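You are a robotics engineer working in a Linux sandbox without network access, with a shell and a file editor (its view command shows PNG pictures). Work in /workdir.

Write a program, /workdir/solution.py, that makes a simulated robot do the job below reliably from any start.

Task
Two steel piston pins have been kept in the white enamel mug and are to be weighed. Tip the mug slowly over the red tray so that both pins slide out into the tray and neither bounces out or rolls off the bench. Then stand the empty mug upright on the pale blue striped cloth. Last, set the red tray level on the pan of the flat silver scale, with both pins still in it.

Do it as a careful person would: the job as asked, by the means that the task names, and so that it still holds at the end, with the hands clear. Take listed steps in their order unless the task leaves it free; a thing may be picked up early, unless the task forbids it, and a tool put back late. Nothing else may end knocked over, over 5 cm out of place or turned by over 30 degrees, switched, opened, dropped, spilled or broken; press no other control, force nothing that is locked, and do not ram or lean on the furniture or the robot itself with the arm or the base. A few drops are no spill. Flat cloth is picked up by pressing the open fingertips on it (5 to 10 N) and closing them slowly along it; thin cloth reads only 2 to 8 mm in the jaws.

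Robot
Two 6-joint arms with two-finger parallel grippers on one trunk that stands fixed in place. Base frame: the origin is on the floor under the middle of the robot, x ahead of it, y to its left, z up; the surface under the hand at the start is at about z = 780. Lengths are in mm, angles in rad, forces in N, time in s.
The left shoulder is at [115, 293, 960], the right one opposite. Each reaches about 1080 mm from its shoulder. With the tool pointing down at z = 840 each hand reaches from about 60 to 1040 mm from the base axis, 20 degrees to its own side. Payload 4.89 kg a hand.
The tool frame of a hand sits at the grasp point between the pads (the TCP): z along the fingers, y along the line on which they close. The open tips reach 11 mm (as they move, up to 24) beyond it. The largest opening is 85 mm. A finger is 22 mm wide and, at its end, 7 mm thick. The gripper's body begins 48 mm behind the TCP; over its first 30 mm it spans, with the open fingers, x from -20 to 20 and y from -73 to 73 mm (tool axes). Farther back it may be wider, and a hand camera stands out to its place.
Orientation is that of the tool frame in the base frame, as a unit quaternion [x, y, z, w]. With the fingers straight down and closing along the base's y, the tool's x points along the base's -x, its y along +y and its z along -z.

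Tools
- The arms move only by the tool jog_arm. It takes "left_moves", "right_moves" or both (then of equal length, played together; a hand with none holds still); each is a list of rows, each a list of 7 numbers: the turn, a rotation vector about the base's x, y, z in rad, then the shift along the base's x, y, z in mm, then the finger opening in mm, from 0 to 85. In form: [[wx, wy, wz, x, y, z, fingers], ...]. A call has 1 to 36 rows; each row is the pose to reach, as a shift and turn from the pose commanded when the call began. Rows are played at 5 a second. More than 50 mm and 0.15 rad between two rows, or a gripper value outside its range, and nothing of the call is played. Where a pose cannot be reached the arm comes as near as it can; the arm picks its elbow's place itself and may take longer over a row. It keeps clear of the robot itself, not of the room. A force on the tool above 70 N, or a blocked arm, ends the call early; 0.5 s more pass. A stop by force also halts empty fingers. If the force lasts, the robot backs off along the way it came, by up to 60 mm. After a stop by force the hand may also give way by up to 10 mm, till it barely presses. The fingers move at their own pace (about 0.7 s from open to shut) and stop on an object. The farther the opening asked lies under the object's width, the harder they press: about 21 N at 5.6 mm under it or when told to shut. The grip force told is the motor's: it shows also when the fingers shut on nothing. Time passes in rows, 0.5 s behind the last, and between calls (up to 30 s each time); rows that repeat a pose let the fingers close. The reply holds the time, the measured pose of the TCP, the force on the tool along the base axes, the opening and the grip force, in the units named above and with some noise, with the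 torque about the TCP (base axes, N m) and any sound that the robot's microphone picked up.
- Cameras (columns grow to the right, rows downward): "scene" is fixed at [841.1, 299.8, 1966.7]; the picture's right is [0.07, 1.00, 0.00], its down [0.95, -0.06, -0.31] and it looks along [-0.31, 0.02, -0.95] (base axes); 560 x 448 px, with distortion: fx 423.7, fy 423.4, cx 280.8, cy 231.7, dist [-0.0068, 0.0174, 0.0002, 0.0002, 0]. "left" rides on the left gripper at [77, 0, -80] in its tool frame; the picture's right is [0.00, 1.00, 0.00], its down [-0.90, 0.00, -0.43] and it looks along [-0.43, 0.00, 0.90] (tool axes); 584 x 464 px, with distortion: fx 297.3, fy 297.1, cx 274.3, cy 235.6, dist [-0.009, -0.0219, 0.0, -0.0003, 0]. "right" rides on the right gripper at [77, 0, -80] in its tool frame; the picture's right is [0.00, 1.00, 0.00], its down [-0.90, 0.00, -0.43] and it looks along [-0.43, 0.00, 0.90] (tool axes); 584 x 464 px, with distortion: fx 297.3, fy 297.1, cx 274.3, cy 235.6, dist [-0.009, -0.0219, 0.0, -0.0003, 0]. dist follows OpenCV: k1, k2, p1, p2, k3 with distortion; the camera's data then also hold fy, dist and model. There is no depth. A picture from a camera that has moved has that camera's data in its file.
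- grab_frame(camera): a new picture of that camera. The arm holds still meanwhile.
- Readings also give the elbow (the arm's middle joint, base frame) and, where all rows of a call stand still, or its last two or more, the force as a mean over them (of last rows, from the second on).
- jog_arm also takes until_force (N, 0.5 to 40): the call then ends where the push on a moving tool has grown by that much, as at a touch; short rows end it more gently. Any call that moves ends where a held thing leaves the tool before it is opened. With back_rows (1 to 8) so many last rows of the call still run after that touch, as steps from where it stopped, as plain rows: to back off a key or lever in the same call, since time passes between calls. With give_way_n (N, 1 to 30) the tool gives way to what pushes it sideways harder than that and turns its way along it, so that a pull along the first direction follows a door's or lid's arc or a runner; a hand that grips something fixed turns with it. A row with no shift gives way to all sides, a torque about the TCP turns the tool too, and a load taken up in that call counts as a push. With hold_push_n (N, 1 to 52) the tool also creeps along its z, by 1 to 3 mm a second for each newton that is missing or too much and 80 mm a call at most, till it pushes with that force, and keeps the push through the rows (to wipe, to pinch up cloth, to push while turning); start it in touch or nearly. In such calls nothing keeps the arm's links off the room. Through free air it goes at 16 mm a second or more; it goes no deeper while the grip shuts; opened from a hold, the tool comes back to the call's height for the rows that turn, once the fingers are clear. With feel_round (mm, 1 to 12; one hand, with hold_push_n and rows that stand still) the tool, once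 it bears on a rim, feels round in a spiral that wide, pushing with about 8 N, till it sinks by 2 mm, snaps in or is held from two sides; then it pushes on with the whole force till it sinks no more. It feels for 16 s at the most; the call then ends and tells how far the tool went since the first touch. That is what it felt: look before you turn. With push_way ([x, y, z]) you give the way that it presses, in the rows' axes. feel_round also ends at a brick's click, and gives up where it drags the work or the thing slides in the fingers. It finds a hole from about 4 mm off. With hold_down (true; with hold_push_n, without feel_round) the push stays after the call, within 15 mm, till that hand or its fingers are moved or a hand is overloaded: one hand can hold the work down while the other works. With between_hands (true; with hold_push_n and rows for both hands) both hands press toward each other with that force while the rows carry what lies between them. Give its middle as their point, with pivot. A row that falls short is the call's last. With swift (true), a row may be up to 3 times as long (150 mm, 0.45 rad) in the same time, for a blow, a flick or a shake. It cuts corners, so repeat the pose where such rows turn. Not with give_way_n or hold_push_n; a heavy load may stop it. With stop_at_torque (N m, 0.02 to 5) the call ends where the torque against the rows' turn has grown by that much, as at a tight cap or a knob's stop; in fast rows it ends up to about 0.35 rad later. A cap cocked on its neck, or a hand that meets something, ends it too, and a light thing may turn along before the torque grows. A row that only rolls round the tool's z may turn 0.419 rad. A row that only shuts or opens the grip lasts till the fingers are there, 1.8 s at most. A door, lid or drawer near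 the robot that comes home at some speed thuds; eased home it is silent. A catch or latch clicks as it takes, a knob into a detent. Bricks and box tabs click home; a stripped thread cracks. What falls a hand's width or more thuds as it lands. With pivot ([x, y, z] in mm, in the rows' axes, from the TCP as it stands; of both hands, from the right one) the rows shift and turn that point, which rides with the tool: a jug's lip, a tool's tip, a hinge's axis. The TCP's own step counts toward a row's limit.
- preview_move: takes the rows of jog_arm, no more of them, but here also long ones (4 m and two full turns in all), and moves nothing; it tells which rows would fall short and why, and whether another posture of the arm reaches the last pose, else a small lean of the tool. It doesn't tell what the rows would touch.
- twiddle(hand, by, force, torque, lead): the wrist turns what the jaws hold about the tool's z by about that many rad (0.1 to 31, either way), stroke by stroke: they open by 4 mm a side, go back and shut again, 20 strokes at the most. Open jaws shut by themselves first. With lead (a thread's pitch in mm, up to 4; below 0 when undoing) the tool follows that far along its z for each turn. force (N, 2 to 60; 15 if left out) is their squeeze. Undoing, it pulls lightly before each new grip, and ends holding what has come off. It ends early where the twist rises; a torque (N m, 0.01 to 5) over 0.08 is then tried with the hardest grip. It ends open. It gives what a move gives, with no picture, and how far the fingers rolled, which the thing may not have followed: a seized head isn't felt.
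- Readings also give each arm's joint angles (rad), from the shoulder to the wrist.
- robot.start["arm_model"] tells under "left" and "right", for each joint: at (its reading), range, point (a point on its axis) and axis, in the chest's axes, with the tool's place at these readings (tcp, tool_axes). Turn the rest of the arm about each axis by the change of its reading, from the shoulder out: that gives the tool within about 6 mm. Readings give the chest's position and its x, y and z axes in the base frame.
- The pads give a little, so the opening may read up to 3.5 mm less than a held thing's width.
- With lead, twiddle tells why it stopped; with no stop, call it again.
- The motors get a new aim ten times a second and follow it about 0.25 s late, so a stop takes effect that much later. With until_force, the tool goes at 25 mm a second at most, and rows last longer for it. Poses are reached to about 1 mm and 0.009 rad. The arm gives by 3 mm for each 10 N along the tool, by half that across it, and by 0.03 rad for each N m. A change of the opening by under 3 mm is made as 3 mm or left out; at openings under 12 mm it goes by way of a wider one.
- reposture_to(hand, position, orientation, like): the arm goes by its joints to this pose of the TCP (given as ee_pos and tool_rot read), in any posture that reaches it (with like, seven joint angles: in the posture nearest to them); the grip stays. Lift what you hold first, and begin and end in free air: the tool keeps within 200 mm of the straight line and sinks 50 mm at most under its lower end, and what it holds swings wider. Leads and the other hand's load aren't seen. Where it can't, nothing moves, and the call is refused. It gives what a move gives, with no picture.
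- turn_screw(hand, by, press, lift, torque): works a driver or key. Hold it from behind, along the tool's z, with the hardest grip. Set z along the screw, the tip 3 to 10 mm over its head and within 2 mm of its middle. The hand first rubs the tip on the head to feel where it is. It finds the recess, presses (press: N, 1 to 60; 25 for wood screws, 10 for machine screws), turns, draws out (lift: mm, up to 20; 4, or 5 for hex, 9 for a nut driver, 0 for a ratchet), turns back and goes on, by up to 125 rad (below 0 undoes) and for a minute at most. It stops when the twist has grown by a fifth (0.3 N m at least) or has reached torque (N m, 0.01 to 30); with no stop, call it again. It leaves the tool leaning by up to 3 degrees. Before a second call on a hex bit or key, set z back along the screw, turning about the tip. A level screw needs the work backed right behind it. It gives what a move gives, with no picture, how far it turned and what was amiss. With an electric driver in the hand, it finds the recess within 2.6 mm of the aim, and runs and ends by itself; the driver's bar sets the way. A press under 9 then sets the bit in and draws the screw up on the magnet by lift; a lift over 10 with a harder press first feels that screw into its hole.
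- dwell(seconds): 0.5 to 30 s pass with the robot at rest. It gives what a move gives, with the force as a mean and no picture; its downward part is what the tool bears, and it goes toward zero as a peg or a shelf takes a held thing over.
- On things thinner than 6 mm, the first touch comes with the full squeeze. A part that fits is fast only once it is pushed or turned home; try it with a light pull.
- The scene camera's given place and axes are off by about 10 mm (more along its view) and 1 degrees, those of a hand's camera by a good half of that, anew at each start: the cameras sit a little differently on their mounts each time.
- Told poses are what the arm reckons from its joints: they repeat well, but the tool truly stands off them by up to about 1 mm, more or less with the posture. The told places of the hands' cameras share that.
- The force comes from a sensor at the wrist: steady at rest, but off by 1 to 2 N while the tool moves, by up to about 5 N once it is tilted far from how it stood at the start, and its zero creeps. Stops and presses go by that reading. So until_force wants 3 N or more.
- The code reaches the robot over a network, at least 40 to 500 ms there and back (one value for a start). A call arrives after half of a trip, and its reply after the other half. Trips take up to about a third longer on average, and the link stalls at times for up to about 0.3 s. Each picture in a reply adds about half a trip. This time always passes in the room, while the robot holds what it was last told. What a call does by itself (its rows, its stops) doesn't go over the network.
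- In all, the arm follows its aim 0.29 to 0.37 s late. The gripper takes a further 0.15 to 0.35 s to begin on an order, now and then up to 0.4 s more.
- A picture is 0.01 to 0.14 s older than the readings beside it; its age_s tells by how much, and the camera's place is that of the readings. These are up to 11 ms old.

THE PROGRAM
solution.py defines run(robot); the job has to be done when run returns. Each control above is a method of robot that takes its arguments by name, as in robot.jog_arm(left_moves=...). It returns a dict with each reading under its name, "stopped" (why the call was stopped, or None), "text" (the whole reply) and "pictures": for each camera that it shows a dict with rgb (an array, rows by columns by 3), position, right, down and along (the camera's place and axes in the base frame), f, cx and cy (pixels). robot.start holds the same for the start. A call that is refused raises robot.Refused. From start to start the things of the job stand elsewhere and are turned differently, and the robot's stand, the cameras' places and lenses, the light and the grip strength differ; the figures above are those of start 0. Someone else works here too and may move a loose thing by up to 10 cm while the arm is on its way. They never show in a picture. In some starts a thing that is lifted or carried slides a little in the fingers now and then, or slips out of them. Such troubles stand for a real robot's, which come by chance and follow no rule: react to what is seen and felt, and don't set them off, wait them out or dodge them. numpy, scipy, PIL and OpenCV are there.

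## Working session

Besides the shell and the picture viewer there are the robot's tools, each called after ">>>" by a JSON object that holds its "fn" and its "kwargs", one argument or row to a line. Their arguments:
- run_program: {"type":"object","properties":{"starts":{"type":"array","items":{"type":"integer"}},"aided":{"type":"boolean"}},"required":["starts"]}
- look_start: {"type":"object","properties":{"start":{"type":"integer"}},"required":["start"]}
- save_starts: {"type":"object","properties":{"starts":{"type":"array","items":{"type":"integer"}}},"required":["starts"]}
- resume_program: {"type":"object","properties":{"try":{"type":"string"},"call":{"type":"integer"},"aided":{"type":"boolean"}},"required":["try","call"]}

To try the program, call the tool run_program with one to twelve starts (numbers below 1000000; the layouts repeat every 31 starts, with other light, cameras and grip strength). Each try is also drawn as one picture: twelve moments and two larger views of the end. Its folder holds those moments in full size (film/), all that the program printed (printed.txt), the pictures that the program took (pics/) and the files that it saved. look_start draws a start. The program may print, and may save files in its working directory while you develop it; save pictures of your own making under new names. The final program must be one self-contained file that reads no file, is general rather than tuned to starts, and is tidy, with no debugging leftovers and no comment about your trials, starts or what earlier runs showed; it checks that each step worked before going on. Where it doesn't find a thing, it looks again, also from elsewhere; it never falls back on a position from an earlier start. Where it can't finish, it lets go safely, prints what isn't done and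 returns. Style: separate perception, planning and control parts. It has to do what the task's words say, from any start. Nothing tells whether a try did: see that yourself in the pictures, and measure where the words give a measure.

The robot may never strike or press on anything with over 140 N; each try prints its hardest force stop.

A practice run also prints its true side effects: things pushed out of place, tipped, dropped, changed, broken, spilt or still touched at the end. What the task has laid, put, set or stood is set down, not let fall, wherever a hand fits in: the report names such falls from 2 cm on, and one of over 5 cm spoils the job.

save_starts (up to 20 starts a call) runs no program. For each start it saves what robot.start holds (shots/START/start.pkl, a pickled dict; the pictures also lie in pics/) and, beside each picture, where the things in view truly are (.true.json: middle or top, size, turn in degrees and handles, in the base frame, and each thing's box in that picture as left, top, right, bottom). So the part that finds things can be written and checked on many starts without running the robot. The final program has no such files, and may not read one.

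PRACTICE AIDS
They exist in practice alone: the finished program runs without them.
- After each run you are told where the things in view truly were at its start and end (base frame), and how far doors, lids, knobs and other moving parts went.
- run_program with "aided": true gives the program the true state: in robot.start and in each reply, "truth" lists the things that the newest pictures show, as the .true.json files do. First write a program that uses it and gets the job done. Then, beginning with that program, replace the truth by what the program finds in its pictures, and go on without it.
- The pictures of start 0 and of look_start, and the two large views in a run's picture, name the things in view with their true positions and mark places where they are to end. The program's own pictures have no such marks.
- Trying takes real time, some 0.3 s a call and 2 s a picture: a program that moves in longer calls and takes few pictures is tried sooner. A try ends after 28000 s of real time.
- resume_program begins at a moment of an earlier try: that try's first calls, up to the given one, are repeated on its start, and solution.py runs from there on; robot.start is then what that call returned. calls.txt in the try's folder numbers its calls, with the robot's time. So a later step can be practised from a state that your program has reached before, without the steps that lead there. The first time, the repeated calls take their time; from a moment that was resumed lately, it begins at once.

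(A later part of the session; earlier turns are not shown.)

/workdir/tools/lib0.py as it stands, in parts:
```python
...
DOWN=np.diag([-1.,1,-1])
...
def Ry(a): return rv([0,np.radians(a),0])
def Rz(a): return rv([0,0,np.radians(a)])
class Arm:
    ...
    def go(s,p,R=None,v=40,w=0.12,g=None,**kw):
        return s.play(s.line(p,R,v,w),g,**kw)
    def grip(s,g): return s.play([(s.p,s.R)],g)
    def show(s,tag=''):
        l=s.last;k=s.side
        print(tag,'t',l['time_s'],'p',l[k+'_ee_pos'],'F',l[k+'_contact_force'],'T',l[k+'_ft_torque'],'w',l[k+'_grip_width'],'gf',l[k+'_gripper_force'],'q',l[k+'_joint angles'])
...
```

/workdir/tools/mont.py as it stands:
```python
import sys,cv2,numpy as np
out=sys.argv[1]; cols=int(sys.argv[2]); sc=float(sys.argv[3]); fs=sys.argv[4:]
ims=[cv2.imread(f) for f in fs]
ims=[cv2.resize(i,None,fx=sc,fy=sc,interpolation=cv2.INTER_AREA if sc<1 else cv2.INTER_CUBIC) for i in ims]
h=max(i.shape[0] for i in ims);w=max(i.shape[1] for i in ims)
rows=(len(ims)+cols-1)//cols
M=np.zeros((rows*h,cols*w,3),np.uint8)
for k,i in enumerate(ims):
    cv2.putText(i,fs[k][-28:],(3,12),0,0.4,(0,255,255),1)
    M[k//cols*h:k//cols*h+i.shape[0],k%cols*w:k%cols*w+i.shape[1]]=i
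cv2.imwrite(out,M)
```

View /workdir/view/a.png

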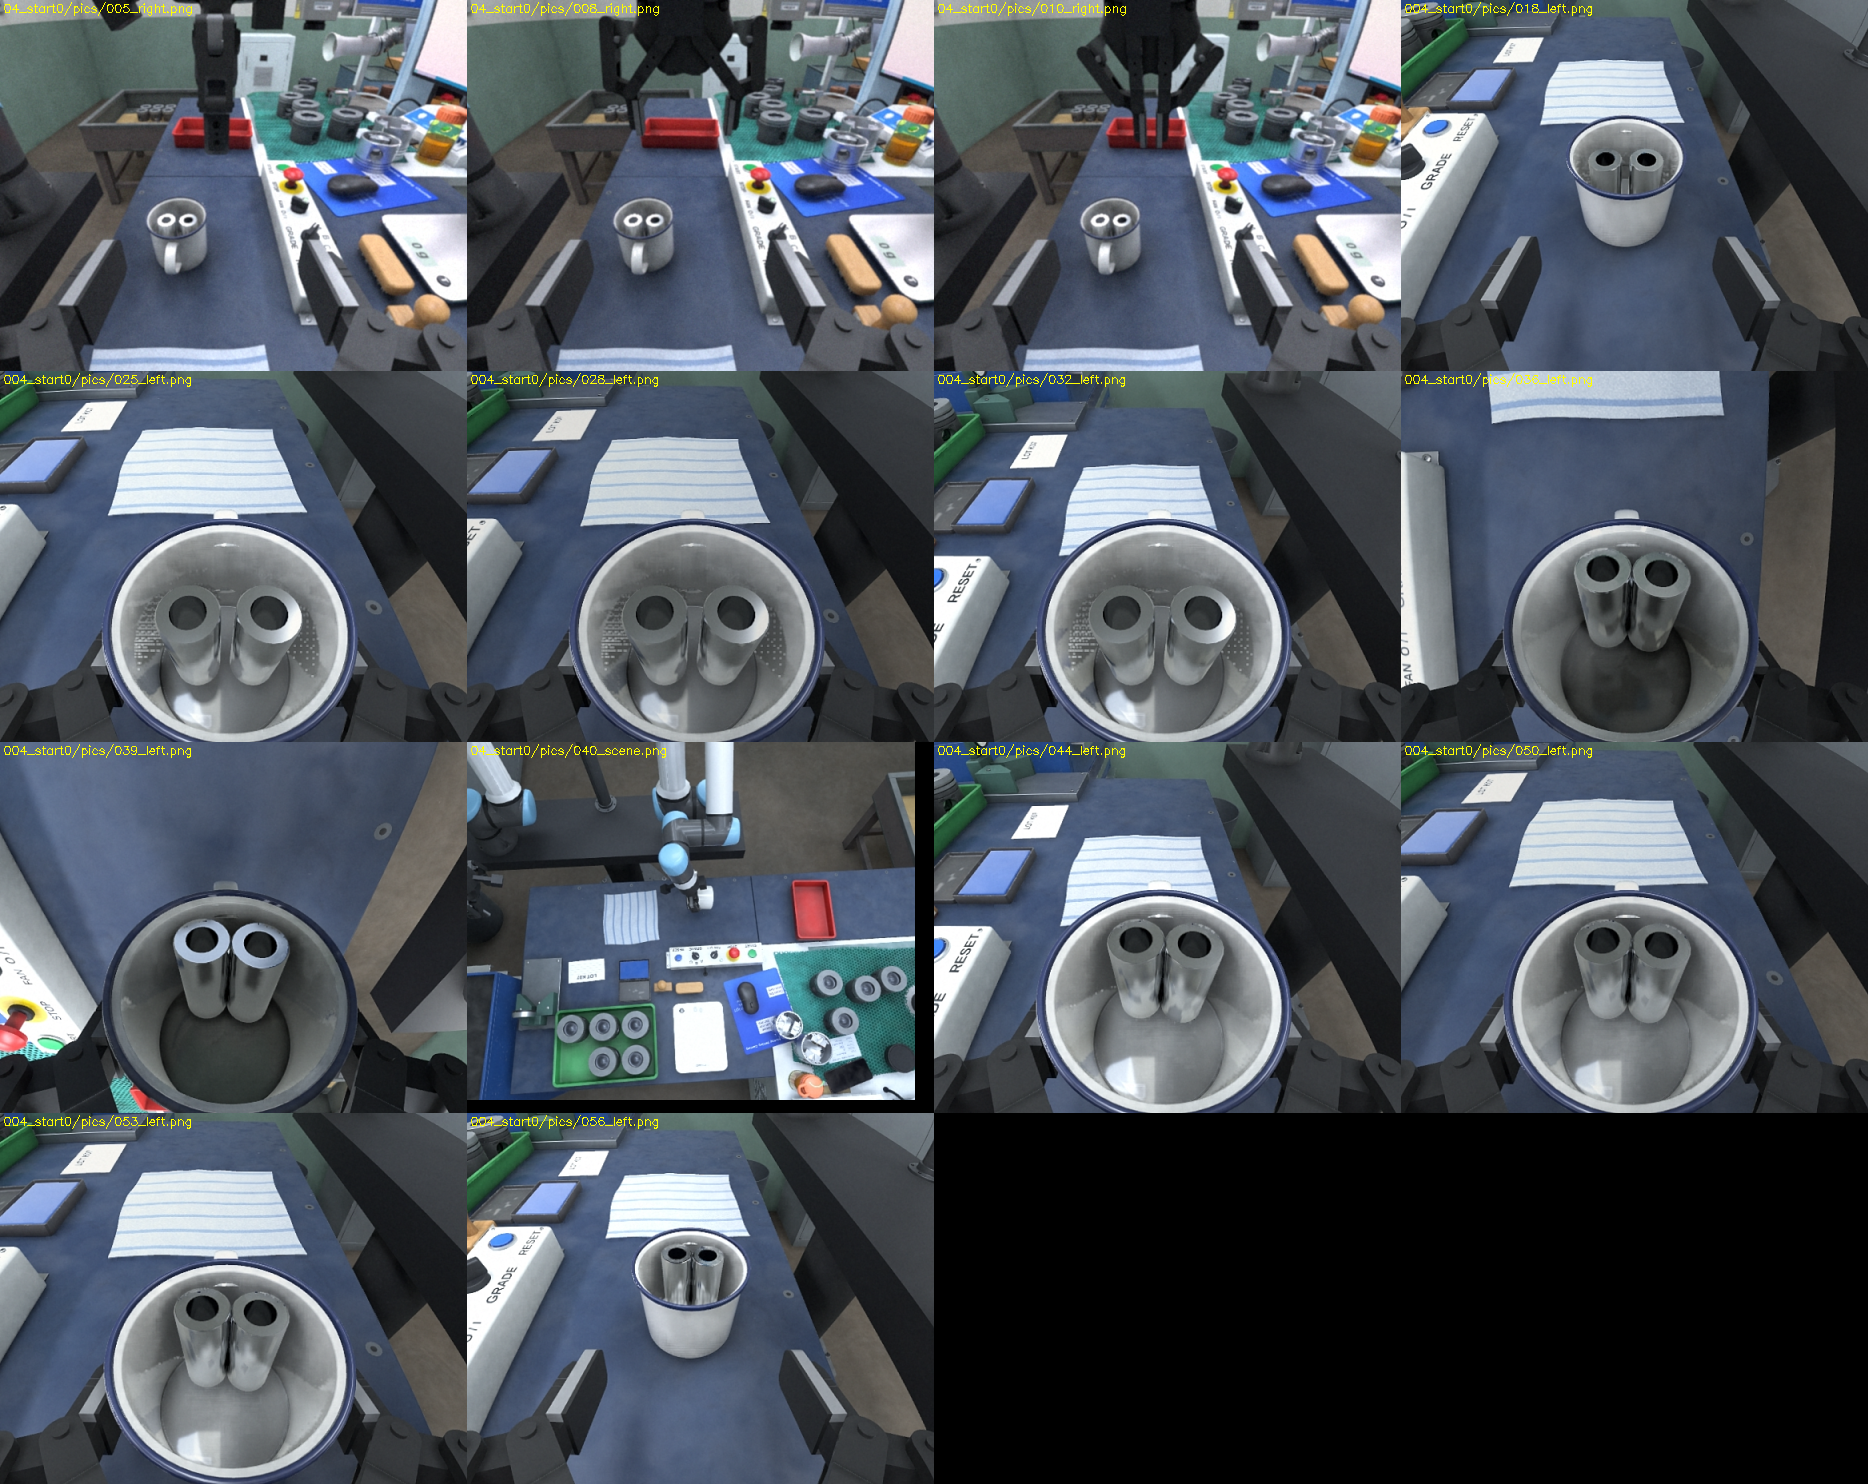

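```bash
cd /workdir; cat tools/lib0.py > solution.py; cat >> solution.py <<'E'
def run(robot):
    a=Arm(robot); b=Arm(robot,'right')
    def look(tag,cam='left'):
        r=robot.grab_frame(camera=cam); a.show(tag)
        for t in r['truth']:
            if 'mug' in t['name'] or ' pin' in t['name'] or 'red reject' in t['name']: print('   ',t['name'],t['centre'],t['yaw'],t['tilt'],t['foot_top_z'])
        return r
    def dw(tag):
        a.last=robot.dwell(seconds=1.0); a.show(tag)
    b.go([450,-250,1100])
    m=np.array([390,340,780.]); Z=np.array([0,0,1.])
    a.go([390,450,1000],Rz(90)@DOWN)
    R=Rz(90)@Ry(65)@DOWN
    p=m+Z*50-5*R[:,2]
    a.go(p-100*R[:,2],R,g=85)
    a.go(p,R,v=20); a.grip(0)
    Rm=Rz(-90); GR=Rm.T@R; Gp=Rm.T@(p-m)     # mug frame: x = lip direction
    def pose(phi,th,lip):
        M=Rz(phi)@Ry(th); o=np.array(lip)-M@[43,0,80]
        return o+M@Gp, M@GR
    a.go(p+[0,0,70],v=10)
    c=np.array([432,769,780.])
    a.go(*pose(-90,0,c+[0,-20,150]),v=25)
    a.go(*pose(-90,65,c+[0,-20,110]),w=0.08)
    a.go(*pose(-3,65,c+[0,0,110]),w=0.1)
    a.go(*pose(-3,88,c+[0,0,60]),w=0.06)
    for th in (92,97,101,105,110,115,120):
        h=8+31*np.sin(np.radians(th))+28*np.cos(np.radians(th))
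        a.go(*pose(-3,th,c+[0,0,h]),w=0.02,v=6); look('th%d h%d'%(th,h))
    a.go(*pose(-3,120,c+[-20,0,50]),v=4); look('back')
    a.go(*pose(-3,120,c+[-20,0,100]),v=10); look('up')
    a.go(*pose(-3,65,c+[0,0,130]))
    a.go(*pose(-90,65,c+[0,0,130]))
    a.go(*pose(-90,0,c+[0,0,150]))
    k=np.array([412,98-43,862.])
    a.go(*pose(-90,0,k+[0,0,70])); dw('over')
    a.go(*pose(-90,0,k+[0,0,10]),v=20)
    a.go(*pose(-90,0,k+[0,0,-5]),v=2,until_force=4); dw('down')
    a.grip(85); a.go(a.p-80*a.R[:,2],v=20); look('released')
    a.go([420,400,1000]); a.go([450,769,1000],DOWN); look('tray')
E
```

```text
(no output)
```

>>> {"fn": "run_program", "kwargs": {
  "starts": [0],
  "aided": true
}}

```text
start 0: the program ran to its end; ended at 78 s after 42 calls; force stops 0; side effects: none; picture: runs/005_start0/film.png
truly, at the start (base frame, mm): enamel mug middle [390.0, 325.0, 820.0], turned -90.0 degrees; red reject tray middle [432.0, 769.0, 802.0], turned -3.0 degrees; steel piston pin middle [374.0, 340.0, 817.0], turned -90.0 degrees; steel piston pin middle [406.0, 340.0, 817.0], turned -90.0 degrees; cotton rag middle [413.0, 98.0, 781.0], its own corners [[306.0, 195.0, 781.0], [314.0, -3.0, 781.0], [513.0, 5.0, 781.0], [505.0, 202.0, 781.0]], 100% lying open; bench scale pan top [868.0, 325.0, 798.0], turned -90.0 degrees; red stop knob middle [588.0, 459.0, 852.0], slid to 0.0 (shut 0.0, open 7.0); white lot card middle [605.0, -60.0, 781.0], turned -87.0 degrees; extractor switch middle [585.0, 392.0, 834.0], turned to 40.0 degrees (shut -40.0, open 40.0); ink pad middle [650.0, 110.0, 788.0], turned -90.0 degrees; grade dial middle [585.0, 328.0, 834.0], turned to -45.0 degrees (shut -45.0, open 45.0); green start button middle [588.0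, 525.0, 826.0], slid to -0.0 (shut 0.0, open 2.0); blue reset button middle [588.0, 269.0, 826.0], slid to -0.0 (shut 0.0, open 2.0); rubber stamp middle [680.0, 209.0, 819.0], turned -90.0 degrees; dark piston middle [803.0, 20.0, 822.0], turned -15.0 degrees; dark piston middle [803.0, -82.0, 822.0], turned 60.0 degrees
truly, at the end (base frame, mm): enamel mug middle [413.0, 83.0, 821.0], turned -90.0 degrees; red reject tray middle [433.0, 769.0, 802.0], turned -3.0 degrees; steel piston pin middle [482.0, 733.0, 797.0], turned 87.0 degrees; steel piston pin middle [485.0, 787.0, 797.0], turned 58.0 degrees; cotton rag middle [413.0, 98.0, 781.0], its own corners [[306.0, 195.0, 781.0], [314.0, -3.0, 781.0], [513.0, 5.0, 781.0], [505.0, 202.0, 781.0]], 100% lying open; bench scale pan top [868.0, 325.0, 798.0], turned -90.0 degrees; dark piston middle [707.0, 763.0, 822.0], turned 28.0 degrees; green start button middle [588.0, 525.0, 826.0], slid to -0.0 (shut 0.0, open 2.0); dark piston middle [734.0, 884.0, 822.0], turned -75.0 degrees; gauge needle middle [746.0, -210.0, 903.0], turned to -0.0 degrees (shut 0.0, open 342.0); red stop knob middle [588.0, 459.0, 852.0], slid to 0.0 (shut 0.0, open 7.0); dark piston middle [707.0, 978.0, 822.0], turned -20.0 degrees; white lot card middle [605.0, -60.0, 781.0], turned -87.0 degrees; gauge plunger middle [725.0, -210.0, 802.0], slid to -0.0 (shut 0.0, open 10.0); dark piston middle [831.0, 790.0, 822.0], turned 10.0 degrees; extractor switch middle [585.0, 392.0, 834.0], turned to 40.0 degrees (shut -40.0, open 40.0)
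truly, parts that move: red stop knob slides from 0 (shut) to 7 (open) mm: 0 at the start, 0 to 0 on the way, 0 at the end; extractor switch turns from -40 (shut) to 40 (open) degrees: 40 at the start, 40 to 40 on the way, 40 at the end; grade dial turns from -45 (shut) to 45 (open) degrees: -45 at the start, -45 to -45 on the way, -45 at the end; green start button slides from 0 (shut) to 2 (open) mm: -0 at the start, -0 to -0 on the way, -0 at the end; blue reset button slides from 0 (shut) to 2 (open) mm: -0 at the start, -0 to -0 on the way, -0 at the end; bench scale tare button slides from 0 (shut) to 2 (open) mm: -0 at the start, -0 to -0 on the way, -0 at the end; gauge needle turns from 0 (shut) to 342 (open) degrees: -0 at the start, -0 to -0 on the way, -0 at the end; gauge plunger slides from 0 (shut) to 10 (open) mm: -0 at the start, -0 to -0 on the way, -0 at the end
2.0, 797.0] 58.0 90 [779.0, 816.0]
th120 h20 t 43.3 p [432.3, 769.1, 856.3] F [0.8, -1.9, -2.8] T [0.17, 0.22, -0.18] w 80.1 gf 20.7 q [-0.74, 0.665, 0.0, 1.529, 1.401, 2.192, 2.62]
    enamel mug [412.0, 770.0, 844.0] 177.0 120 [773.0, 916.0]
    red reject tray [433.0, 769.0, 802.0] -3.0 0 [780.0, 825.0]
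    steel piston pin [482.0, 733.0, 797.0] 87.0 90 [780.0, 815.0]
    steel piston pin [485.0, 787.0, 797.0] 58.0 90 [780.0, 814.0]
back t 46.2 p [411.5, 769.3, 885.2] F [0.6, -2.2, -2.7] T [0.21, 0.19, -0.23] w 80.1 gf 20.6 q [-0.761, 0.59, 0.0, 1.574, 1.384, 2.208, 2.599]
    enamel mug [391.0, 770.0, 874.0] 177.0 120 [802.0, 945.0]
    red reject tray [433.0, 769.0, 802.0] -3.0 0 [780.0, 825.0]
    steel piston pin [482.0, 733.0, 797.0] 87.0 90 [780.0, 815.0]
    steel piston pin [485.0, 787.0, 797.0] 58.0 90 [780.0, 814.0]
up t 48.3 p [412.0, 769.0, 934.8] F [0.5, -1.6, -3.0] T [0.15, 0.21, -0.16] w 80.1 gf 20.8 q [-0.761, 0.529, 0.0, 1.529, 1.279, 2.208, 2.597]
    enamel mug [392.0, 770.0, 923.0] 177.0 120 [852.0, 994.0]
    red reject tray [433.0, 769.0, 802.0] -3.0 0 [780.0, 825.0]
    steel piston pin [482.0, 733.0, 797.0] 87.0 90 [780.0, 815.0]
    steel piston pin [485.0, 787.0, 797.0] 58.0 90 [780.0, 814.0]
over t 63.3 p [412.3, 102.7, 904.0] F [-2.3, -4.2, -2.3] T [0.09, -0.13, 0.32] w 80.1 gf 20.8 q [-0.103, 0.162, 0.0, 2.517, 2.457, 0.449, 1.325]
STOP stopped in row 8 (left hand): the force on the tool changed by as much as was asked; the commanded pose now lies on the row's line, as far along as the tool got
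down t 68.8 p [412.8, 102.3, 832.9] F [-2.4, -3.7, 0.3] T [0.16, -0.14, 0.31] w 80.1 gf 21.1 q [-0.103, 0.442, 0.0, 2.541, 2.761, 0.449, 1.328]
released t 71.6 p [412.1, 175.5, 867.6] F [-2.7, -4.1, -0.5] T [0.13, -0.19, 0.38] w 85.1 gf 0.1 q [-0.318, 0.175, 0.0, 2.519, 2.101, 0.534, 0.908]
    enamel mug [413.0, 83.0, 821.0] -90.0 0 [781.0, 861.0]
    red reject tray [433.0, 769.0, 802.0] -3.0 0 [780.0, 825.0]
    steel piston pin [482.0, 733.0, 797.0] 87.0 90 [780.0, 815.0]
    steel piston pin [485.0, 787.0, 797.0] 58.0 90 [780.0, 814.0]
tray t 78.1 p [449.2, 769.7, 1000.4] F [-0.5, 0.2, 0.6] T [-0.08, -0.07, -0.01] w 85.1 gf 0.1 q [-0.991, 0.096, 0.0, 1.843, 1.936, 1.571, -0.993]
    enamel mug [413.0, 83.0, 821.0] -90.0 0 [781.0, 861.0]
    red reject tray [433.0, 769.0, 802.0] -3.0 0 [780.0, 825.0]
    steel piston pin [482.0, 733.0, 797.0] 87.0 90 [780.0, 815.0]
    steel piston pin [485.0, 787.0, 797.0] 58.0 90 [780.0, 814.0]
```

```bash
cd /workdir; d=$(ls -d runs/* | tail -1); cut -c1-110 $d/printed.txt | uniq | head -40; python3 tools/mont.py view/a.png 4 0.7 $(ls $d/pics/*.png | tail -n +4); tail -3 $d/calls.txt
```

```text
th92 h38 t 31.2 p [406.0, 770.2, 866.8] F [0.1, -0.8, -5.3] T [0.08, -0.03, -0.03] w 80.1 gf 20.2 q [-0.885, 0
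    enamel mug [394.0, 771.0, 846.0] 167.0 92 [786.0, 907.0]
    red reject tray [432.0, 769.0, 802.0] -3.0 0 [780.0, 825.0]
    steel piston pin [390.0, 757.0, 842.0] -106.0 92 [826.0, 858.0]
    steel piston pin [391.0, 783.0, 841.0] 96.0 92 [824.0, 858.0]
th97 h35 t 33.3 p [410.4, 769.9, 865.4] F [-0.2, -1.0, -6.0] T [0.12, -0.06, -0.06] w 80.1 gf 20.8 q [-0.852, 
    enamel mug [397.0, 770.0, 847.0] 173.0 97 [783.0, 911.0]
    red reject tray [432.0, 769.0, 802.0] -3.0 0 [780.0, 825.0]
    steel piston pin [392.0, 757.0, 843.0] -131.0 97 [824.0, 862.0]
    steel piston pin [394.0, 783.0, 841.0] 115.0 97 [822.0, 861.0]
th101 h33 t 35.1 p [413.5, 769.9, 865.0] F [-0.3, -0.3, -5.5] T [0.04, -0.09, 0.0] w 80.1 gf 20.6 q [-0.831, 0
    enamel mug [398.0, 770.0, 847.0] 176.0 101 [781.0, 913.0]
    red reject tray [432.0, 769.0, 802.0] -3.0 0 [780.0, 825.0]
    steel piston pin [394.0, 756.0, 843.0] -144.0 101 [822.0, 864.0]
    steel piston pin [395.0, 782.0, 842.0] 128.0 101 [820.0, 863.0]
th105 h30 t 37.0 p [417.5, 769.8, 863.7] F [-0.1, -0.7, -6.0] T [0.08, -0.03, -0.05] w 80.1 gf 21.0 q [-0.808,
    enamel mug [401.0, 770.0, 847.0] 176.0 105 [780.0, 914.0]
    red reject tray [432.0, 769.0, 802.0] -3.0 0 [780.0, 825.0]
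    steel piston pin [396.0, 757.0, 843.0] -153.0 105 [820.0, 866.0]
    steel piston pin [398.0, 783.0, 842.0] 137.0 105 [818.0, 866.0]
th110 h27 t 39.1 p [422.9, 770.1, 861.3] F [0.2, -1.0, -6.3] T [0.13, 0.01, -0.07] w 80.1 gf 21.2 q [-0.782, 0
    enamel mug [405.0, 771.0, 846.0] 176.0 110 [777.0, 916.0]
    red reject tray [432.0, 769.0, 802.0] -3.0 0 [780.0, 825.0]
    steel piston pin [400.0, 757.0, 843.0] -160.0 110 [818.0, 868.0]
    steel piston pin [401.0, 783.0, 841.0] 145.0 110 [815.0, 868.0]
th115 h24 t 41.2 p [427.2, 769.9, 860.0] F [0.1, -1.1, -2.3] T [0.11, 0.1, -0.09] w 80.1 gf 20.3 q [-0.761, 0.
    enamel mug [408.0, 770.0, 846.0] 177.0 115 [776.0, 917.0]
    red reject tray [433.0, 769.0, 802.0] -3.0 0 [780.0, 825.0]
    steel piston pin [481.0, 724.0, 797.0] 87.0 90 [781.0, 814.0]
    steel piston pin [488.0, 792.0, 797.0] 58.0 90 [779.0, 816.0]
th120 h20 t 43.3 p [432.3, 769.1, 856.3] F [0.8, -1.9, -2.8] T [0.17, 0.22, -0.18] w 80.1 gf 20.7 q [-0.74, 0.
    enamel mug [412.0, 770.0, 844.0] 177.0 120 [773.0, 916.0]
    red reject tray [433.0, 769.0, 802.0] -3.0 0 [780.0, 825.0]
    steel piston pin [482.0, 733.0, 797.0] 87.0 90 [780.0, 815.0]
    steel piston pin [485.0, 787.0, 797.0] 58.0 90 [780.0, 814.0]
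back t 46.2 p [411.5, 769.3, 885.2] F [0.6, -2.2, -2.7] T [0.21, 0.19, -0.23] w 80.1 gf 20.6 q [-0.761, 0.59, 
    enamel mug [391.0, 770.0, 874.0] 177.0 120 [802.0, 945.0]
    red reject tray [433.0, 769.0, 802.0] -3.0 0 [780.0, 825.0]
    steel piston pin [482.0, 733.0, 797.0] 87.0 90 [780.0, 815.0]
    steel piston pin [485.0, 787.0, 797.0] 58.0 90 [780.0, 814.0]
40 74.1 s jog_arm
41 78.1 s jog_arm
42 78.3 s grab_frame
```

View /workdir/view/a.png

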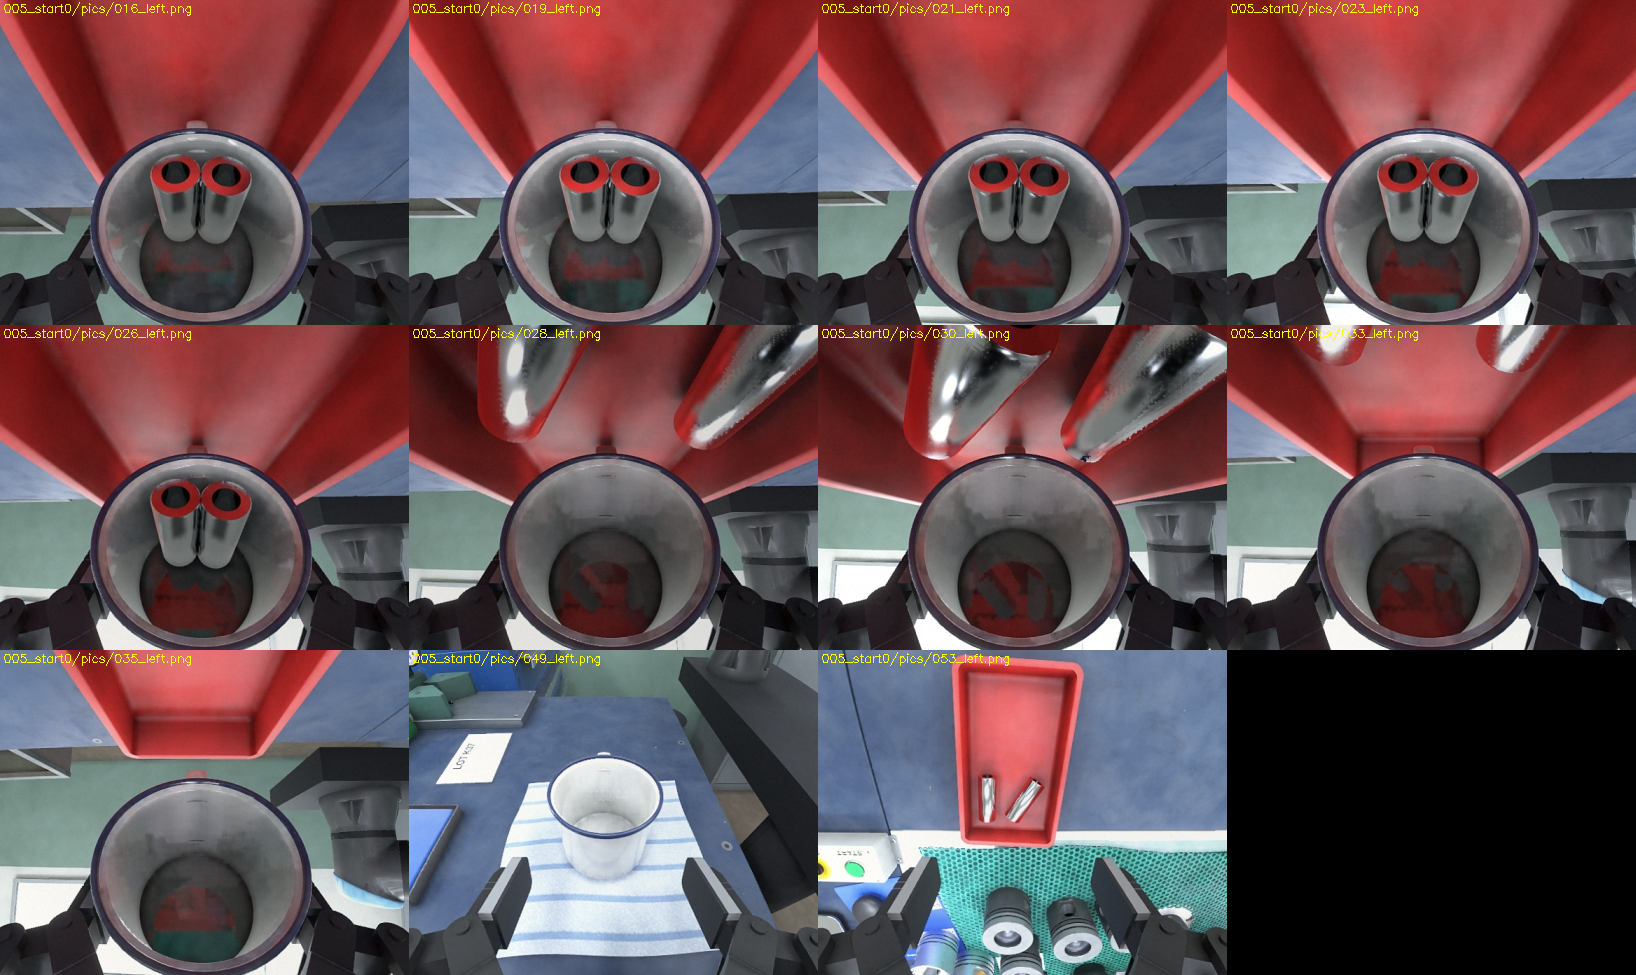

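```bash
cd /workdir; cat tools/lib0.py > solution.py; cat >> solution.py <<'E'
def run(robot):
    if 'left_ee_pos' not in robot.start: robot.start=robot.dwell(seconds=0.5)
    a=Arm(robot); b=Arm(robot,'right')
    def look(tag,cam='left'):
        r=robot.grab_frame(camera=cam); a.show(tag)
        for t in r['truth']:
            if ' pin' in t['name'] or 'red reject' in t['name']: print('   ',t['name'],t['centre'],t['yaw'],t['tilt'],t['foot_top_z'])
        return r
    def dw(tag):
        a.last=robot.dwell(seconds=1.0); a.show(tag)
    c=np.array([433,769,780.]); Rt=Rz(-3); R=Rt@DOWN
    p=c+Rt@[35,61,33]
    a.go(p+[0,0,60],R,g=24); a.go(p,R,v=10,until_force=5); dw('at'); a.grip(0); dw('shut'); look('shut')
    for h in (8,16,30,50):
        a.go(p+[0,0,h],v=4); dw('lift%d'%h); look('lift%d'%h)
    a.go(p+[0,-100,50],v=15); a.go(p+[0,0,50],v=15);dw('moved'); look('moved')
    a.go(p+[0,0,-3],v=3,until_force=8); dw('down'); look('down')
    a.grip(24); a.go(p+[0,0,120]); look('open')
E
```

```text
(no output)
```

>>> {"fn": "resume_program", "kwargs": {
  "try": "runs/005_start0",
  "call": 41,
  "aided": true
}}

```text
start 0: the program ran to its end; ended at 119 s after 28 calls; force stops 0; side effects: none; picture: runs/006_start0/film.png
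truly, at the start (base frame, mm): enamel mug middle [390.0, 325.0, 820.0], turned -90.0 degrees; red reject tray middle [432.0, 769.0, 802.0], turned -3.0 degrees; steel piston pin middle [374.0, 340.0, 817.0], turned -90.0 degrees; steel piston pin middle [406.0, 340.0, 817.0], turned -90.0 degrees; cotton rag middle [413.0, 98.0, 781.0], its own corners [[306.0, 195.0, 781.0], [314.0, -3.0, 781.0], [513.0, 5.0, 781.0], [505.0, 202.0, 781.0]], 100% lying open; bench scale pan top [868.0, 325.0, 798.0], turned -90.0 degrees; red stop knob middle [588.0, 459.0, 852.0], slid to 0.0 (shut 0.0, open 7.0); white lot card middle [605.0, -60.0, 781.0], turned -87.0 degrees; extractor switch middle [585.0, 392.0, 834.0], turned to 40.0 degrees (shut -40.0, open 40.0); ink pad middle [650.0, 110.0, 788.0], turned -90.0 degrees; grade dial middle [585.0, 328.0, 834.0], turned to -45.0 degrees (shut -45.0, open 45.0); green start button middle [588.0, 525.0, 826.0], slid to -0.0 (shut 0.0, open 2.0); blue reset button middle [588.0, 269.0, 826.0], slid to -0.0 (shut 0.0, open 2.0); rubber stamp middle [680.0, 209.0, 819.0], turned -90.0 degrees; dark piston middle [803.0, 20.0, 822.0], turned -15.0 degrees; dark piston middle [803.0, -82.0, 822.0], turned 60.0 degrees
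truly, at the end (base frame, mm): enamel mug middle [413.0, 83.0, 821.0], turned -90.0 degrees; red reject tray middle [432.0, 766.0, 802.0], turned -3.0 degrees; steel piston pin middle [480.0, 717.0, 797.0], turned 87.0 degrees; steel piston pin middle [465.0, 750.0, 797.0], turned -104.0 degrees; cotton rag middle [413.0, 98.0, 781.0], its own corners [[306.0, 195.0, 781.0], [314.0, -3.0, 781.0], [513.0, 5.0, 781.0], [505.0, 202.0, 781.0]], 100% lying open; bench scale pan top [868.0, 325.0, 798.0], turned -90.0 degrees; dark piston middle [707.0, 763.0, 822.0], turned 28.0 degrees; dark piston middle [734.0, 884.0, 822.0], turned -75.0 degrees; dark piston middle [707.0, 978.0, 822.0], turned -20.0 degrees; green start button middle [588.0, 525.0, 826.0], slid to -0.0 (shut 0.0, open 2.0); gauge needle middle [746.0, -210.0, 903.0], turned to -0.0 degrees (shut 0.0, open 342.0); dark piston middle [831.0, 790.0, 822.0], turned 10.0 degrees; red stop knob middle [588.0, 459.0, 852.0], slid to 0.0 (shut 0.0, open 7.0); white lot card middle [605.0, -60.0, 781.0], turned -87.0 degrees; gauge plunger middle [725.0, -210.0, 802.0], slid to -0.0 (shut 0.0, open 10.0); dark piston middle [791.0, 1106.0, 819.0], turned -70.0 degrees
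truly, parts that move: red stop knob slides from 0 (shut) to 7 (open) mm: 0 at the start, 0 to 0 on the way, 0 at the end; extractor switch turns from -40 (shut) to 40 (open) degrees: 40 at the start, 40 to 40 on the way, 40 at the end; grade dial turns from -45 (shut) to 45 (open) degrees: -45 at the start, -45 to -45 on the way, -45 at the end; green start button slides from 0 (shut) to 2 (open) mm: -0 at the start, -0 to -0 on the way, -0 at the end; blue reset button slides from 0 (shut) to 2 (open) mm: -0 at the start, -0 to -0 on the way, -0 at the end; bench scale tare button slides from 0 (shut) to 2 (open) mm: -0 at the start, -0 to -0 on the way, -0 at the end; gauge needle turns from 0 (shut) to 342 (open) degrees: -0 at the start, -0 to -0 on the way, -0 at the end; gauge plunger slides from 0 (shut) to 10 (open) mm: -0 at the start, -0 to -0 on the way, -0 at the end
98.0] 64.0 90 [781.0, 815.0]
lift30 t 98.3 p [471.3, 828.0, 843.8] F [-0.2, 0.1, -4.8] T [0.36, -0.08, -0.02] w 5.9 gf 19.8 q [-1.016, 0.417, 0.0, 1.89, 2.309, 1.569, -1.065]
lift30 t 98.3 p [471.3, 828.0, 843.8] F [-0.2, 0.1, -4.8] T [0.36, -0.08, -0.02] w 5.9 gf 19.8 q [-1.016, 0.417, 0.0, 1.89, 2.309, 1.569, -1.065]
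    red reject tray [432.0, 769.0, 810.0] -3.0 7 [780.0, 840.0]
    steel piston pin [481.0, 719.0, 799.0] 87.0 90 [780.0, 818.0]
    steel piston pin [466.0, 752.0, 803.0] -104.0 91 [785.0, 821.0]
lift50 t 103.2 p [471.3, 827.7, 863.6] F [-0.2, 0.3, -4.5] T [0.36, -0.1, -0.01] w 6.8 gf 20.3 q [-1.014, 0.384, 0.0, 1.874, 2.264, 1.569, -1.063]
lift50 t 103.2 p [471.3, 827.7, 863.6] F [-0.2, 0.3, -4.5] T [0.36, -0.1, -0.01] w 6.8 gf 20.3 q [-1.014, 0.384, 0.0, 1.874, 2.264, 1.569, -1.063]
    red reject tray [433.0, 769.0, 827.0] -3.0 9 [794.0, 860.0]
    steel piston pin [481.0, 720.0, 814.0] 87.0 90 [795.0, 833.0]
    steel piston pin [466.0, 753.0, 819.0] -103.0 92 [801.0, 837.0]
moved t 109.5 p [471.1, 827.6, 863.7] F [-0.5, 0.2, -4.6] T [0.37, -0.13, -0.01] w 7.3 gf 20.1 q [-1.014, 0.386, 0.0, 1.871, 2.255, 1.574, -1.063]
moved t 109.5 p [471.1, 827.6, 863.7] F [-0.5, 0.2, -4.6] T [0.37, -0.13, -0.01] w 7.3 gf 20.1 q [-1.014, 0.386, 0.0, 1.871, 2.255, 1.574, -1.063]
    red reject tray [432.0, 769.0, 827.0] -3.0 10 [792.0, 861.0]
    steel piston pin [480.0, 721.0, 813.0] 87.0 90 [794.0, 831.0]
    steel piston pin [465.0, 753.0, 818.0] -103.0 92 [800.0, 836.0]
STOP stopped in row 15 (left hand): the force on the tool changed by as much as was asked; the commanded pose now lies on the row's line, as far along as the tool got
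down t 115.2 p [470.9, 827.8, 829.3] F [0.2, -0.6, -2.3] T [0.09, 0.04, 0.01] w 4.0 gf 17.5 q [-1.016, 0.445, 0.0, 1.89, 2.325, 1.569, -1.065]
down t 115.2 p [470.9, 827.8, 829.3] F [0.2, -0.6, -2.3] T [0.09, 0.04, 0.01] w 4.0 gf 17.5 q [-1.016, 0.445, 0.0, 1.89, 2.325, 1.569, -1.065]
    red reject tray [432.0, 766.0, 803.0] -3.0 0 [780.0, 825.0]
    steel piston pin [480.0, 717.0, 797.0] 87.0 90 [779.0, 815.0]
    steel piston pin [465.0, 750.0, 797.0] -104.0 90 [779.0, 815.0]
open t 118.3 p [470.6, 827.5, 932.1] F [-0.4, -0.1, -0.1] T [-0.01, -0.05, -0.02] w 24.0 gf 0.0 q [-1.014, 0.291, 0.0, 1.792, 2.08, 1.573, -1.063]
    red reject tray [432.0, 766.0, 802.0] -3.0 0 [780.0, 825.0]
    steel piston pin [480.0, 717.0, 797.0] 87.0 90 [779.0, 815.0]
    steel piston pin [465.0, 750.0, 797.0] -104.0 90 [779.0, 815.0]
```

```bash
cd /workdir; d=$(ls -d runs/* | tail -1); cut -c1-110 $d/printed.txt | uniq | head -24; python3 tools/mont.py view/a.png 4 0.7 $(ls $d/pics/*.png | tail -n 8); tail -3 $d/calls.txt
```

```text
STOP stopped in row 5 (left hand): the force on the tool changed by as much as was asked; the commanded pose n
at t 84.2 p [471.5, 827.5, 831.4] F [-0.4, 0.0, 0.1] T [-0.05, -0.05, 0.0] w 24.0 gf 0.0 q [-1.014, 0.438, 0.0
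shut t 87.2 p [471.5, 827.7, 831.5] F [-0.8, -0.4, 1.2] T [-0.07, 0.02, -0.03] w 4.0 gf 17.6 q [-1.014, 0.438,
    red reject tray [432.0, 767.0, 802.0] -3.0 0 [780.0, 825.0]
    steel piston pin [482.0, 732.0, 797.0] 87.0 90 [779.0, 815.0]
    steel piston pin [483.0, 781.0, 797.0] 63.0 90 [780.0, 814.0]
off 8.520131647730851 time_s: 88.9
left_ee_pos: [471.7, 827.9, 829.5]
left_tool_rot: [0.025, 1.0, 0.002, 0.003]
left_contact_force: [0.5, -3.1, 17.0]
left_ft_torque: [-0.08, -0.02, -0.04]
left_grip_width: 4.0
left_gripper_force: 18.1
left_joint angles: [-1.016, 0.443, 0.0, 1.901, 2.349, 1.567, -1.066]
left_elbow: [162.1, 571.0, 1344.0]
right_ee_pos: [449.4, -250.2, 1099.6]
right_tool_rot: [0.0, 1.0, 0.0, 0.001]
right_contact_force: [0.5, 0.1, -0.2]
right_ft_torque: [-0.02, 0.08, -0.01]
right_grip_width: 85.1
right_gripper_force: 0.1
right_joint angles: [0.091, -0.206, 0.0, 1.864, 1.66, 1.571, 0.093]
right_elbow: [-27.1, -421.1, 1376.1]
left joints allow a turn about the tool's z of: [1.92, -4.014]
67 116.9 s jog_arm
68 118.3 s jog_arm
69 118.5 s grab_frame
```

View /workdir/view/a.png

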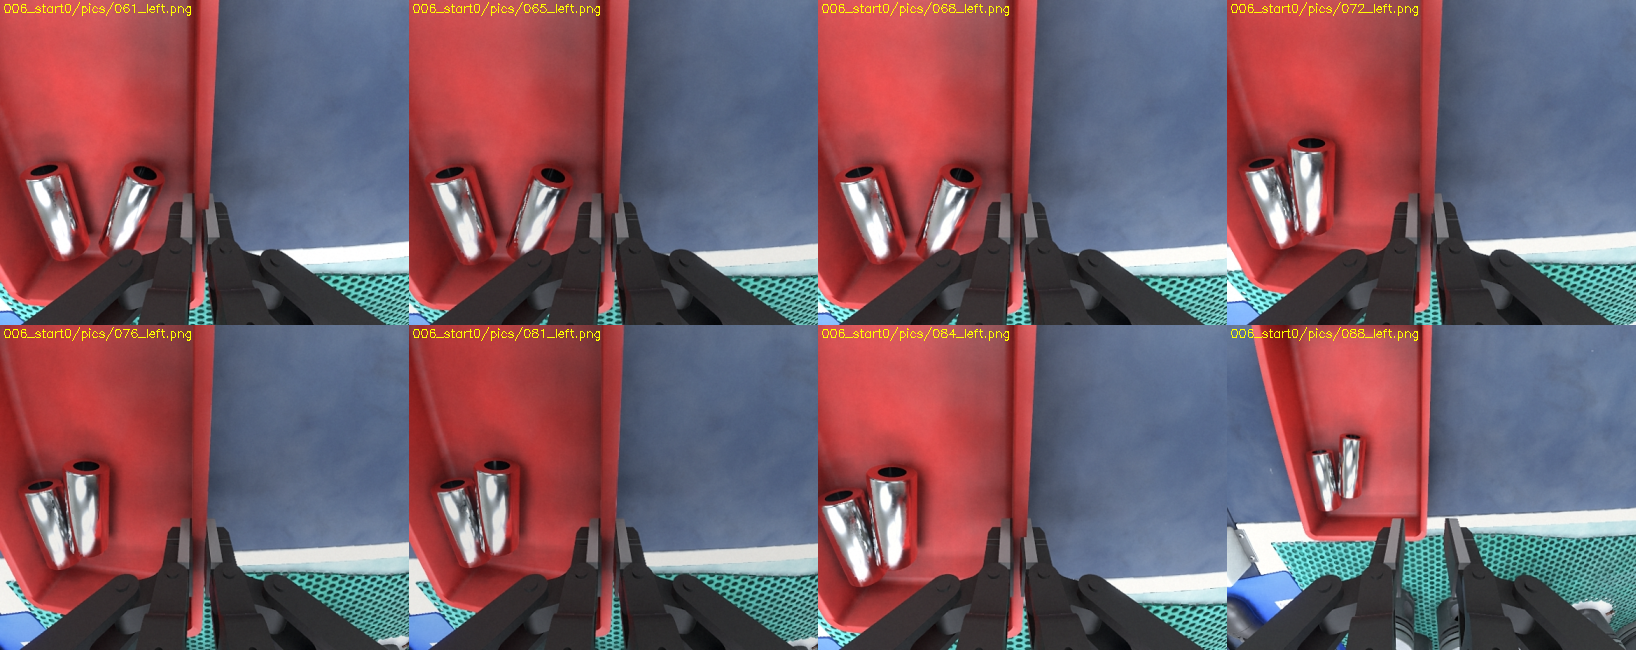

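```bash
cd /workdir; cat tools/lib0.py > solution.py; cat >> solution.py <<'E'
def run(robot):
    a=Arm(robot); b=Arm(robot,'right')
    def look(tag,cam='left'):
        r=robot.grab_frame(camera=cam)
        print('   ',[(t['centre'],t['yaw'],t['tilt'],t['foot_top_z']) for t in r['truth'] if ' pin' in t['name'] or 'red reject' in t['name']])
        return r
    def dw(tag):
        a.last=robot.dwell(seconds=1.0); l=a.last; print(tag,l['left_ee_pos'],l['left_contact_force'],l['left_ft_torque'],l['left_grip_width'],l['left_gripper_force'])
    r=look('')
    for x in (30,-10,-45):
        t=[t for t in r['truth'] if 'red reject' in t['name']][0]
        c=np.array([*t['centre'][:2],780.]); Rt=Rz(t['yaw']); R=Rt@DOWN
        p=c+Rt@[x,60,32]
        a.go(p+[0,0,60],R,g=20); a.go(p,R,v=10); dw('at %d'%x); a.grip(0); dw('shut')
        for h in (10,30):
            a.go(p+[0,0,h],v=4); dw('lift%d'%h); look('lift%d'%h)
        a.go(p+[0,-100,30],v=20); a.go(p+[0,0,30],v=20);dw('moved'); look('moved')
        a.go(p+[0,0,-3],v=4,until_force=8); dw('down')
        a.grip(20); a.go(p+[0,0,120]); r=look('open')
E
```

```text
(no output)
```

>>> {"fn": "resume_program", "kwargs": {
  "try": "runs/006_start0",
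  "call": 68,
  "aided": true
}}

```text
start 0: the program ran to its end; ended at 204 s after 61 calls; force stops 0; side effects: none; picture: runs/007_start0/film.png
truly, at the start (base frame, mm): enamel mug middle [390.0, 325.0, 820.0], turned -90.0 degrees; red reject tray middle [432.0, 769.0, 802.0], turned -3.0 degrees; steel piston pin middle [374.0, 340.0, 817.0], turned -90.0 degrees; steel piston pin middle [406.0, 340.0, 817.0], turned -90.0 degrees; cotton rag middle [413.0, 98.0, 781.0], its own corners [[306.0, 195.0, 781.0], [314.0, -3.0, 781.0], [513.0, 5.0, 781.0], [505.0, 202.0, 781.0]], 100% lying open; bench scale pan top [868.0, 325.0, 798.0], turned -90.0 degrees; red stop knob middle [588.0, 459.0, 852.0], slid to 0.0 (shut 0.0, open 7.0); white lot card middle [605.0, -60.0, 781.0], turned -87.0 degrees; extractor switch middle [585.0, 392.0, 834.0], turned to 40.0 degrees (shut -40.0, open 40.0); ink pad middle [650.0, 110.0, 788.0], turned -90.0 degrees; grade dial middle [585.0, 328.0, 834.0], turned to -45.0 degrees (shut -45.0, open 45.0); green start button middle [588.0, 525.0, 826.0], slid to -0.0 (shut 0.0, open 2.0); blue reset button middle [588.0, 269.0, 826.0], slid to -0.0 (shut 0.0, open 2.0); rubber stamp middle [680.0, 209.0, 819.0], turned -90.0 degrees; dark piston middle [803.0, 20.0, 822.0], turned -15.0 degrees; dark piston middle [803.0, -82.0, 822.0], turned 60.0 degrees
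truly, at the end (base frame, mm): enamel mug middle [413.0, 83.0, 821.0], turned -90.0 degrees; red reject tray middle [429.0, 756.0, 802.0], turned -3.0 degrees; steel piston pin middle [478.0, 706.0, 797.0], turned 87.0 degrees; steel piston pin middle [462.0, 732.0, 797.0], turned -93.0 degrees; cotton rag middle [413.0, 98.0, 781.0], its own corners [[306.0, 195.0, 781.0], [314.0, -3.0, 781.0], [513.0, 5.0, 781.0], [505.0, 202.0, 781.0]], 100% lying open; bench scale pan top [868.0, 325.0, 798.0], turned -90.0 degrees; dark piston middle [707.0, 763.0, 822.0], turned 28.0 degrees; gauge needle middle [746.0, -210.0, 903.0], turned to -0.0 degrees (shut 0.0, open 342.0); dark piston middle [734.0, 884.0, 822.0], turned -75.0 degrees; dark piston middle [707.0, 978.0, 822.0], turned -20.0 degrees; green start button middle [588.0, 525.0, 826.0], slid to -0.0 (shut 0.0, open 2.0); white lot card middle [605.0, -60.0, 781.0], turned -87.0 degrees; gauge plunger middle [725.0, -210.0, 802.0], slid to -0.0 (shut 0.0, open 10.0); red stop knob middle [588.0, 459.0, 852.0], slid to 0.0 (shut 0.0, open 7.0)
truly, parts that move: red stop knob slides from 0 (shut) to 7 (open) mm: 0 at the start, 0 to 0 on the way, 0 at the end; extractor switch turns from -40 (shut) to 40 (open) degrees: 40 at the start, 40 to 40 on the way, 40 at the end; grade dial turns from -45 (shut) to 45 (open) degrees: -45 at the start, -45 to -45 on the way, -45 at the end; green start button slides from 0 (shut) to 2 (open) mm: -0 at the start, -0 to -0 on the way, -0 at the end; blue reset button slides from 0 (shut) to 2 (open) mm: -0 at the start, -0 to -0 on the way, -0 at the end; gauge needle turns from 0 (shut) to 342 (open) degrees: -0 at the start, -0 to -0 on the way, -0 at the end; gauge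 plunger slides from 0 (shut) to 10 (open) mm: -0 at the start, -0 to -0 on the way, -0 at the end
2.0])]
at -10 [424.1, 822.8, 811.6] [-0.1, 0.3, 0.8] [-0.09, 0.01, -0.02] 20.0 0.1
shut [424.0, 822.9, 811.6] [-0.4, 0.5, 2.0] [-0.14, 0.21, 0.07] 4.0 17.6
lift10 [423.8, 823.0, 820.1] [-0.3, 0.6, -4.8] [0.34, 0.16, -0.02] 4.0 17.9
    [([431.0, 760.0, 808.0], -3.0, 2, [782.0, 834.0]), ([480.0, 710.0, 800.0], 87.0, 90, [782.0, 819.0]), ([464.0, 737.0, 802.0], -94.0, 90, [788.0, 816.0])]
lift30 [423.8, 823.2, 841.4] [0.0, 0.3, -4.8] [0.41, 0.18, 0.01] 4.0 18.1
    [([431.0, 759.0, 831.0], -3.0, 2, [806.0, 855.0]), ([479.0, 710.0, 824.0], 87.0, 90, [805.0, 842.0]), ([463.0, 737.0, 825.0], -94.0, 90, [811.0, 838.0])]
moved [423.7, 823.3, 841.5] [0.0, 0.5, -4.9] [0.35, 0.17, 0.0] 4.0 18.1
    [([431.0, 759.0, 830.0], -3.0, 2, [806.0, 855.0]), ([479.0, 709.0, 823.0], 87.0, 90, [805.0, 842.0]), ([463.0, 736.0, 824.0], -93.0, 90, [808.0, 840.0])]
STOP stopped in row 9 (left hand): the force on the tool changed by as much as was asked; the commanded pose now lies on the row's line, as far along as the tool got
down [423.7, 823.4, 812.4] [-0.6, -0.2, -2.5] [0.09, -0.08, -0.01] 4.0 17.9
    [([431.0, 760.0, 802.0], -3.0, 0, [780.0, 825.0]), ([479.0, 709.0, 797.0], 87.0, 90, [779.0, 815.0]), ([463.0, 736.0, 797.0], -93.0, 90, [781.0, 812.0])]
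at -45 [389.3, 821.8, 811.8] [-0.1, 0.0, 0.6] [-0.02, -0.01, -0.01] 20.0 0.0
shut [389.4, 821.9, 811.9] [0.2, 0.7, 1.0] [-0.17, -0.02, 0.11] 4.0 18.1
lift10 [389.3, 822.0, 820.0] [0.3, 0.6, -4.6] [0.26, 0.32, -0.02] 4.0 18.3
    [([430.0, 757.0, 807.0], -3.0, 3, [780.0, 834.0]), ([479.0, 706.0, 799.0], 86.0, 91, [780.0, 818.0]), ([463.0, 733.0, 800.0], -93.0, 91, [784.0, 816.0])]
lift30 [389.1, 822.0, 841.4] [-0.2, 0.3, -4.4] [0.29, 0.2, -0.01] 4.0 18.3
    [([431.0, 757.0, 822.0], -3.0, 9, [780.0, 864.0]), ([478.0, 707.0, 807.0], 81.0, 99, [783.0, 830.0]), ([462.0, 734.0, 810.0], -95.0, 99, [789.0, 831.0])]
moved [389.2, 821.8, 841.6] [-0.2, 0.1, -3.7] [0.25, 0.23, -0.06] 4.0 17.4
    [([431.0, 757.0, 822.0], -3.0, 10, [780.0, 865.0]), ([478.0, 706.0, 807.0], 80.0, 99, [783.0, 830.0]), ([462.0, 733.0, 811.0], -95.0, 99, [790.0, 832.0])]
STOP stopped in row 9 (left hand): the force on the tool changed by as much as was asked; the commanded pose now lies on the row's line, as far along as the tool got
down [389.2, 821.9, 812.8] [-0.2, -0.3, 0.7] [-0.09, 0.23, -0.1] 4.0 17.6
    [([429.0, 756.0, 802.0], -3.0, 0, [780.0, 825.0]), ([478.0, 706.0, 797.0], 87.0, 90, [779.0, 815.0]), ([462.0, 732.0, 797.0], -93.0, 90, [781.0, 812.0])]
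```

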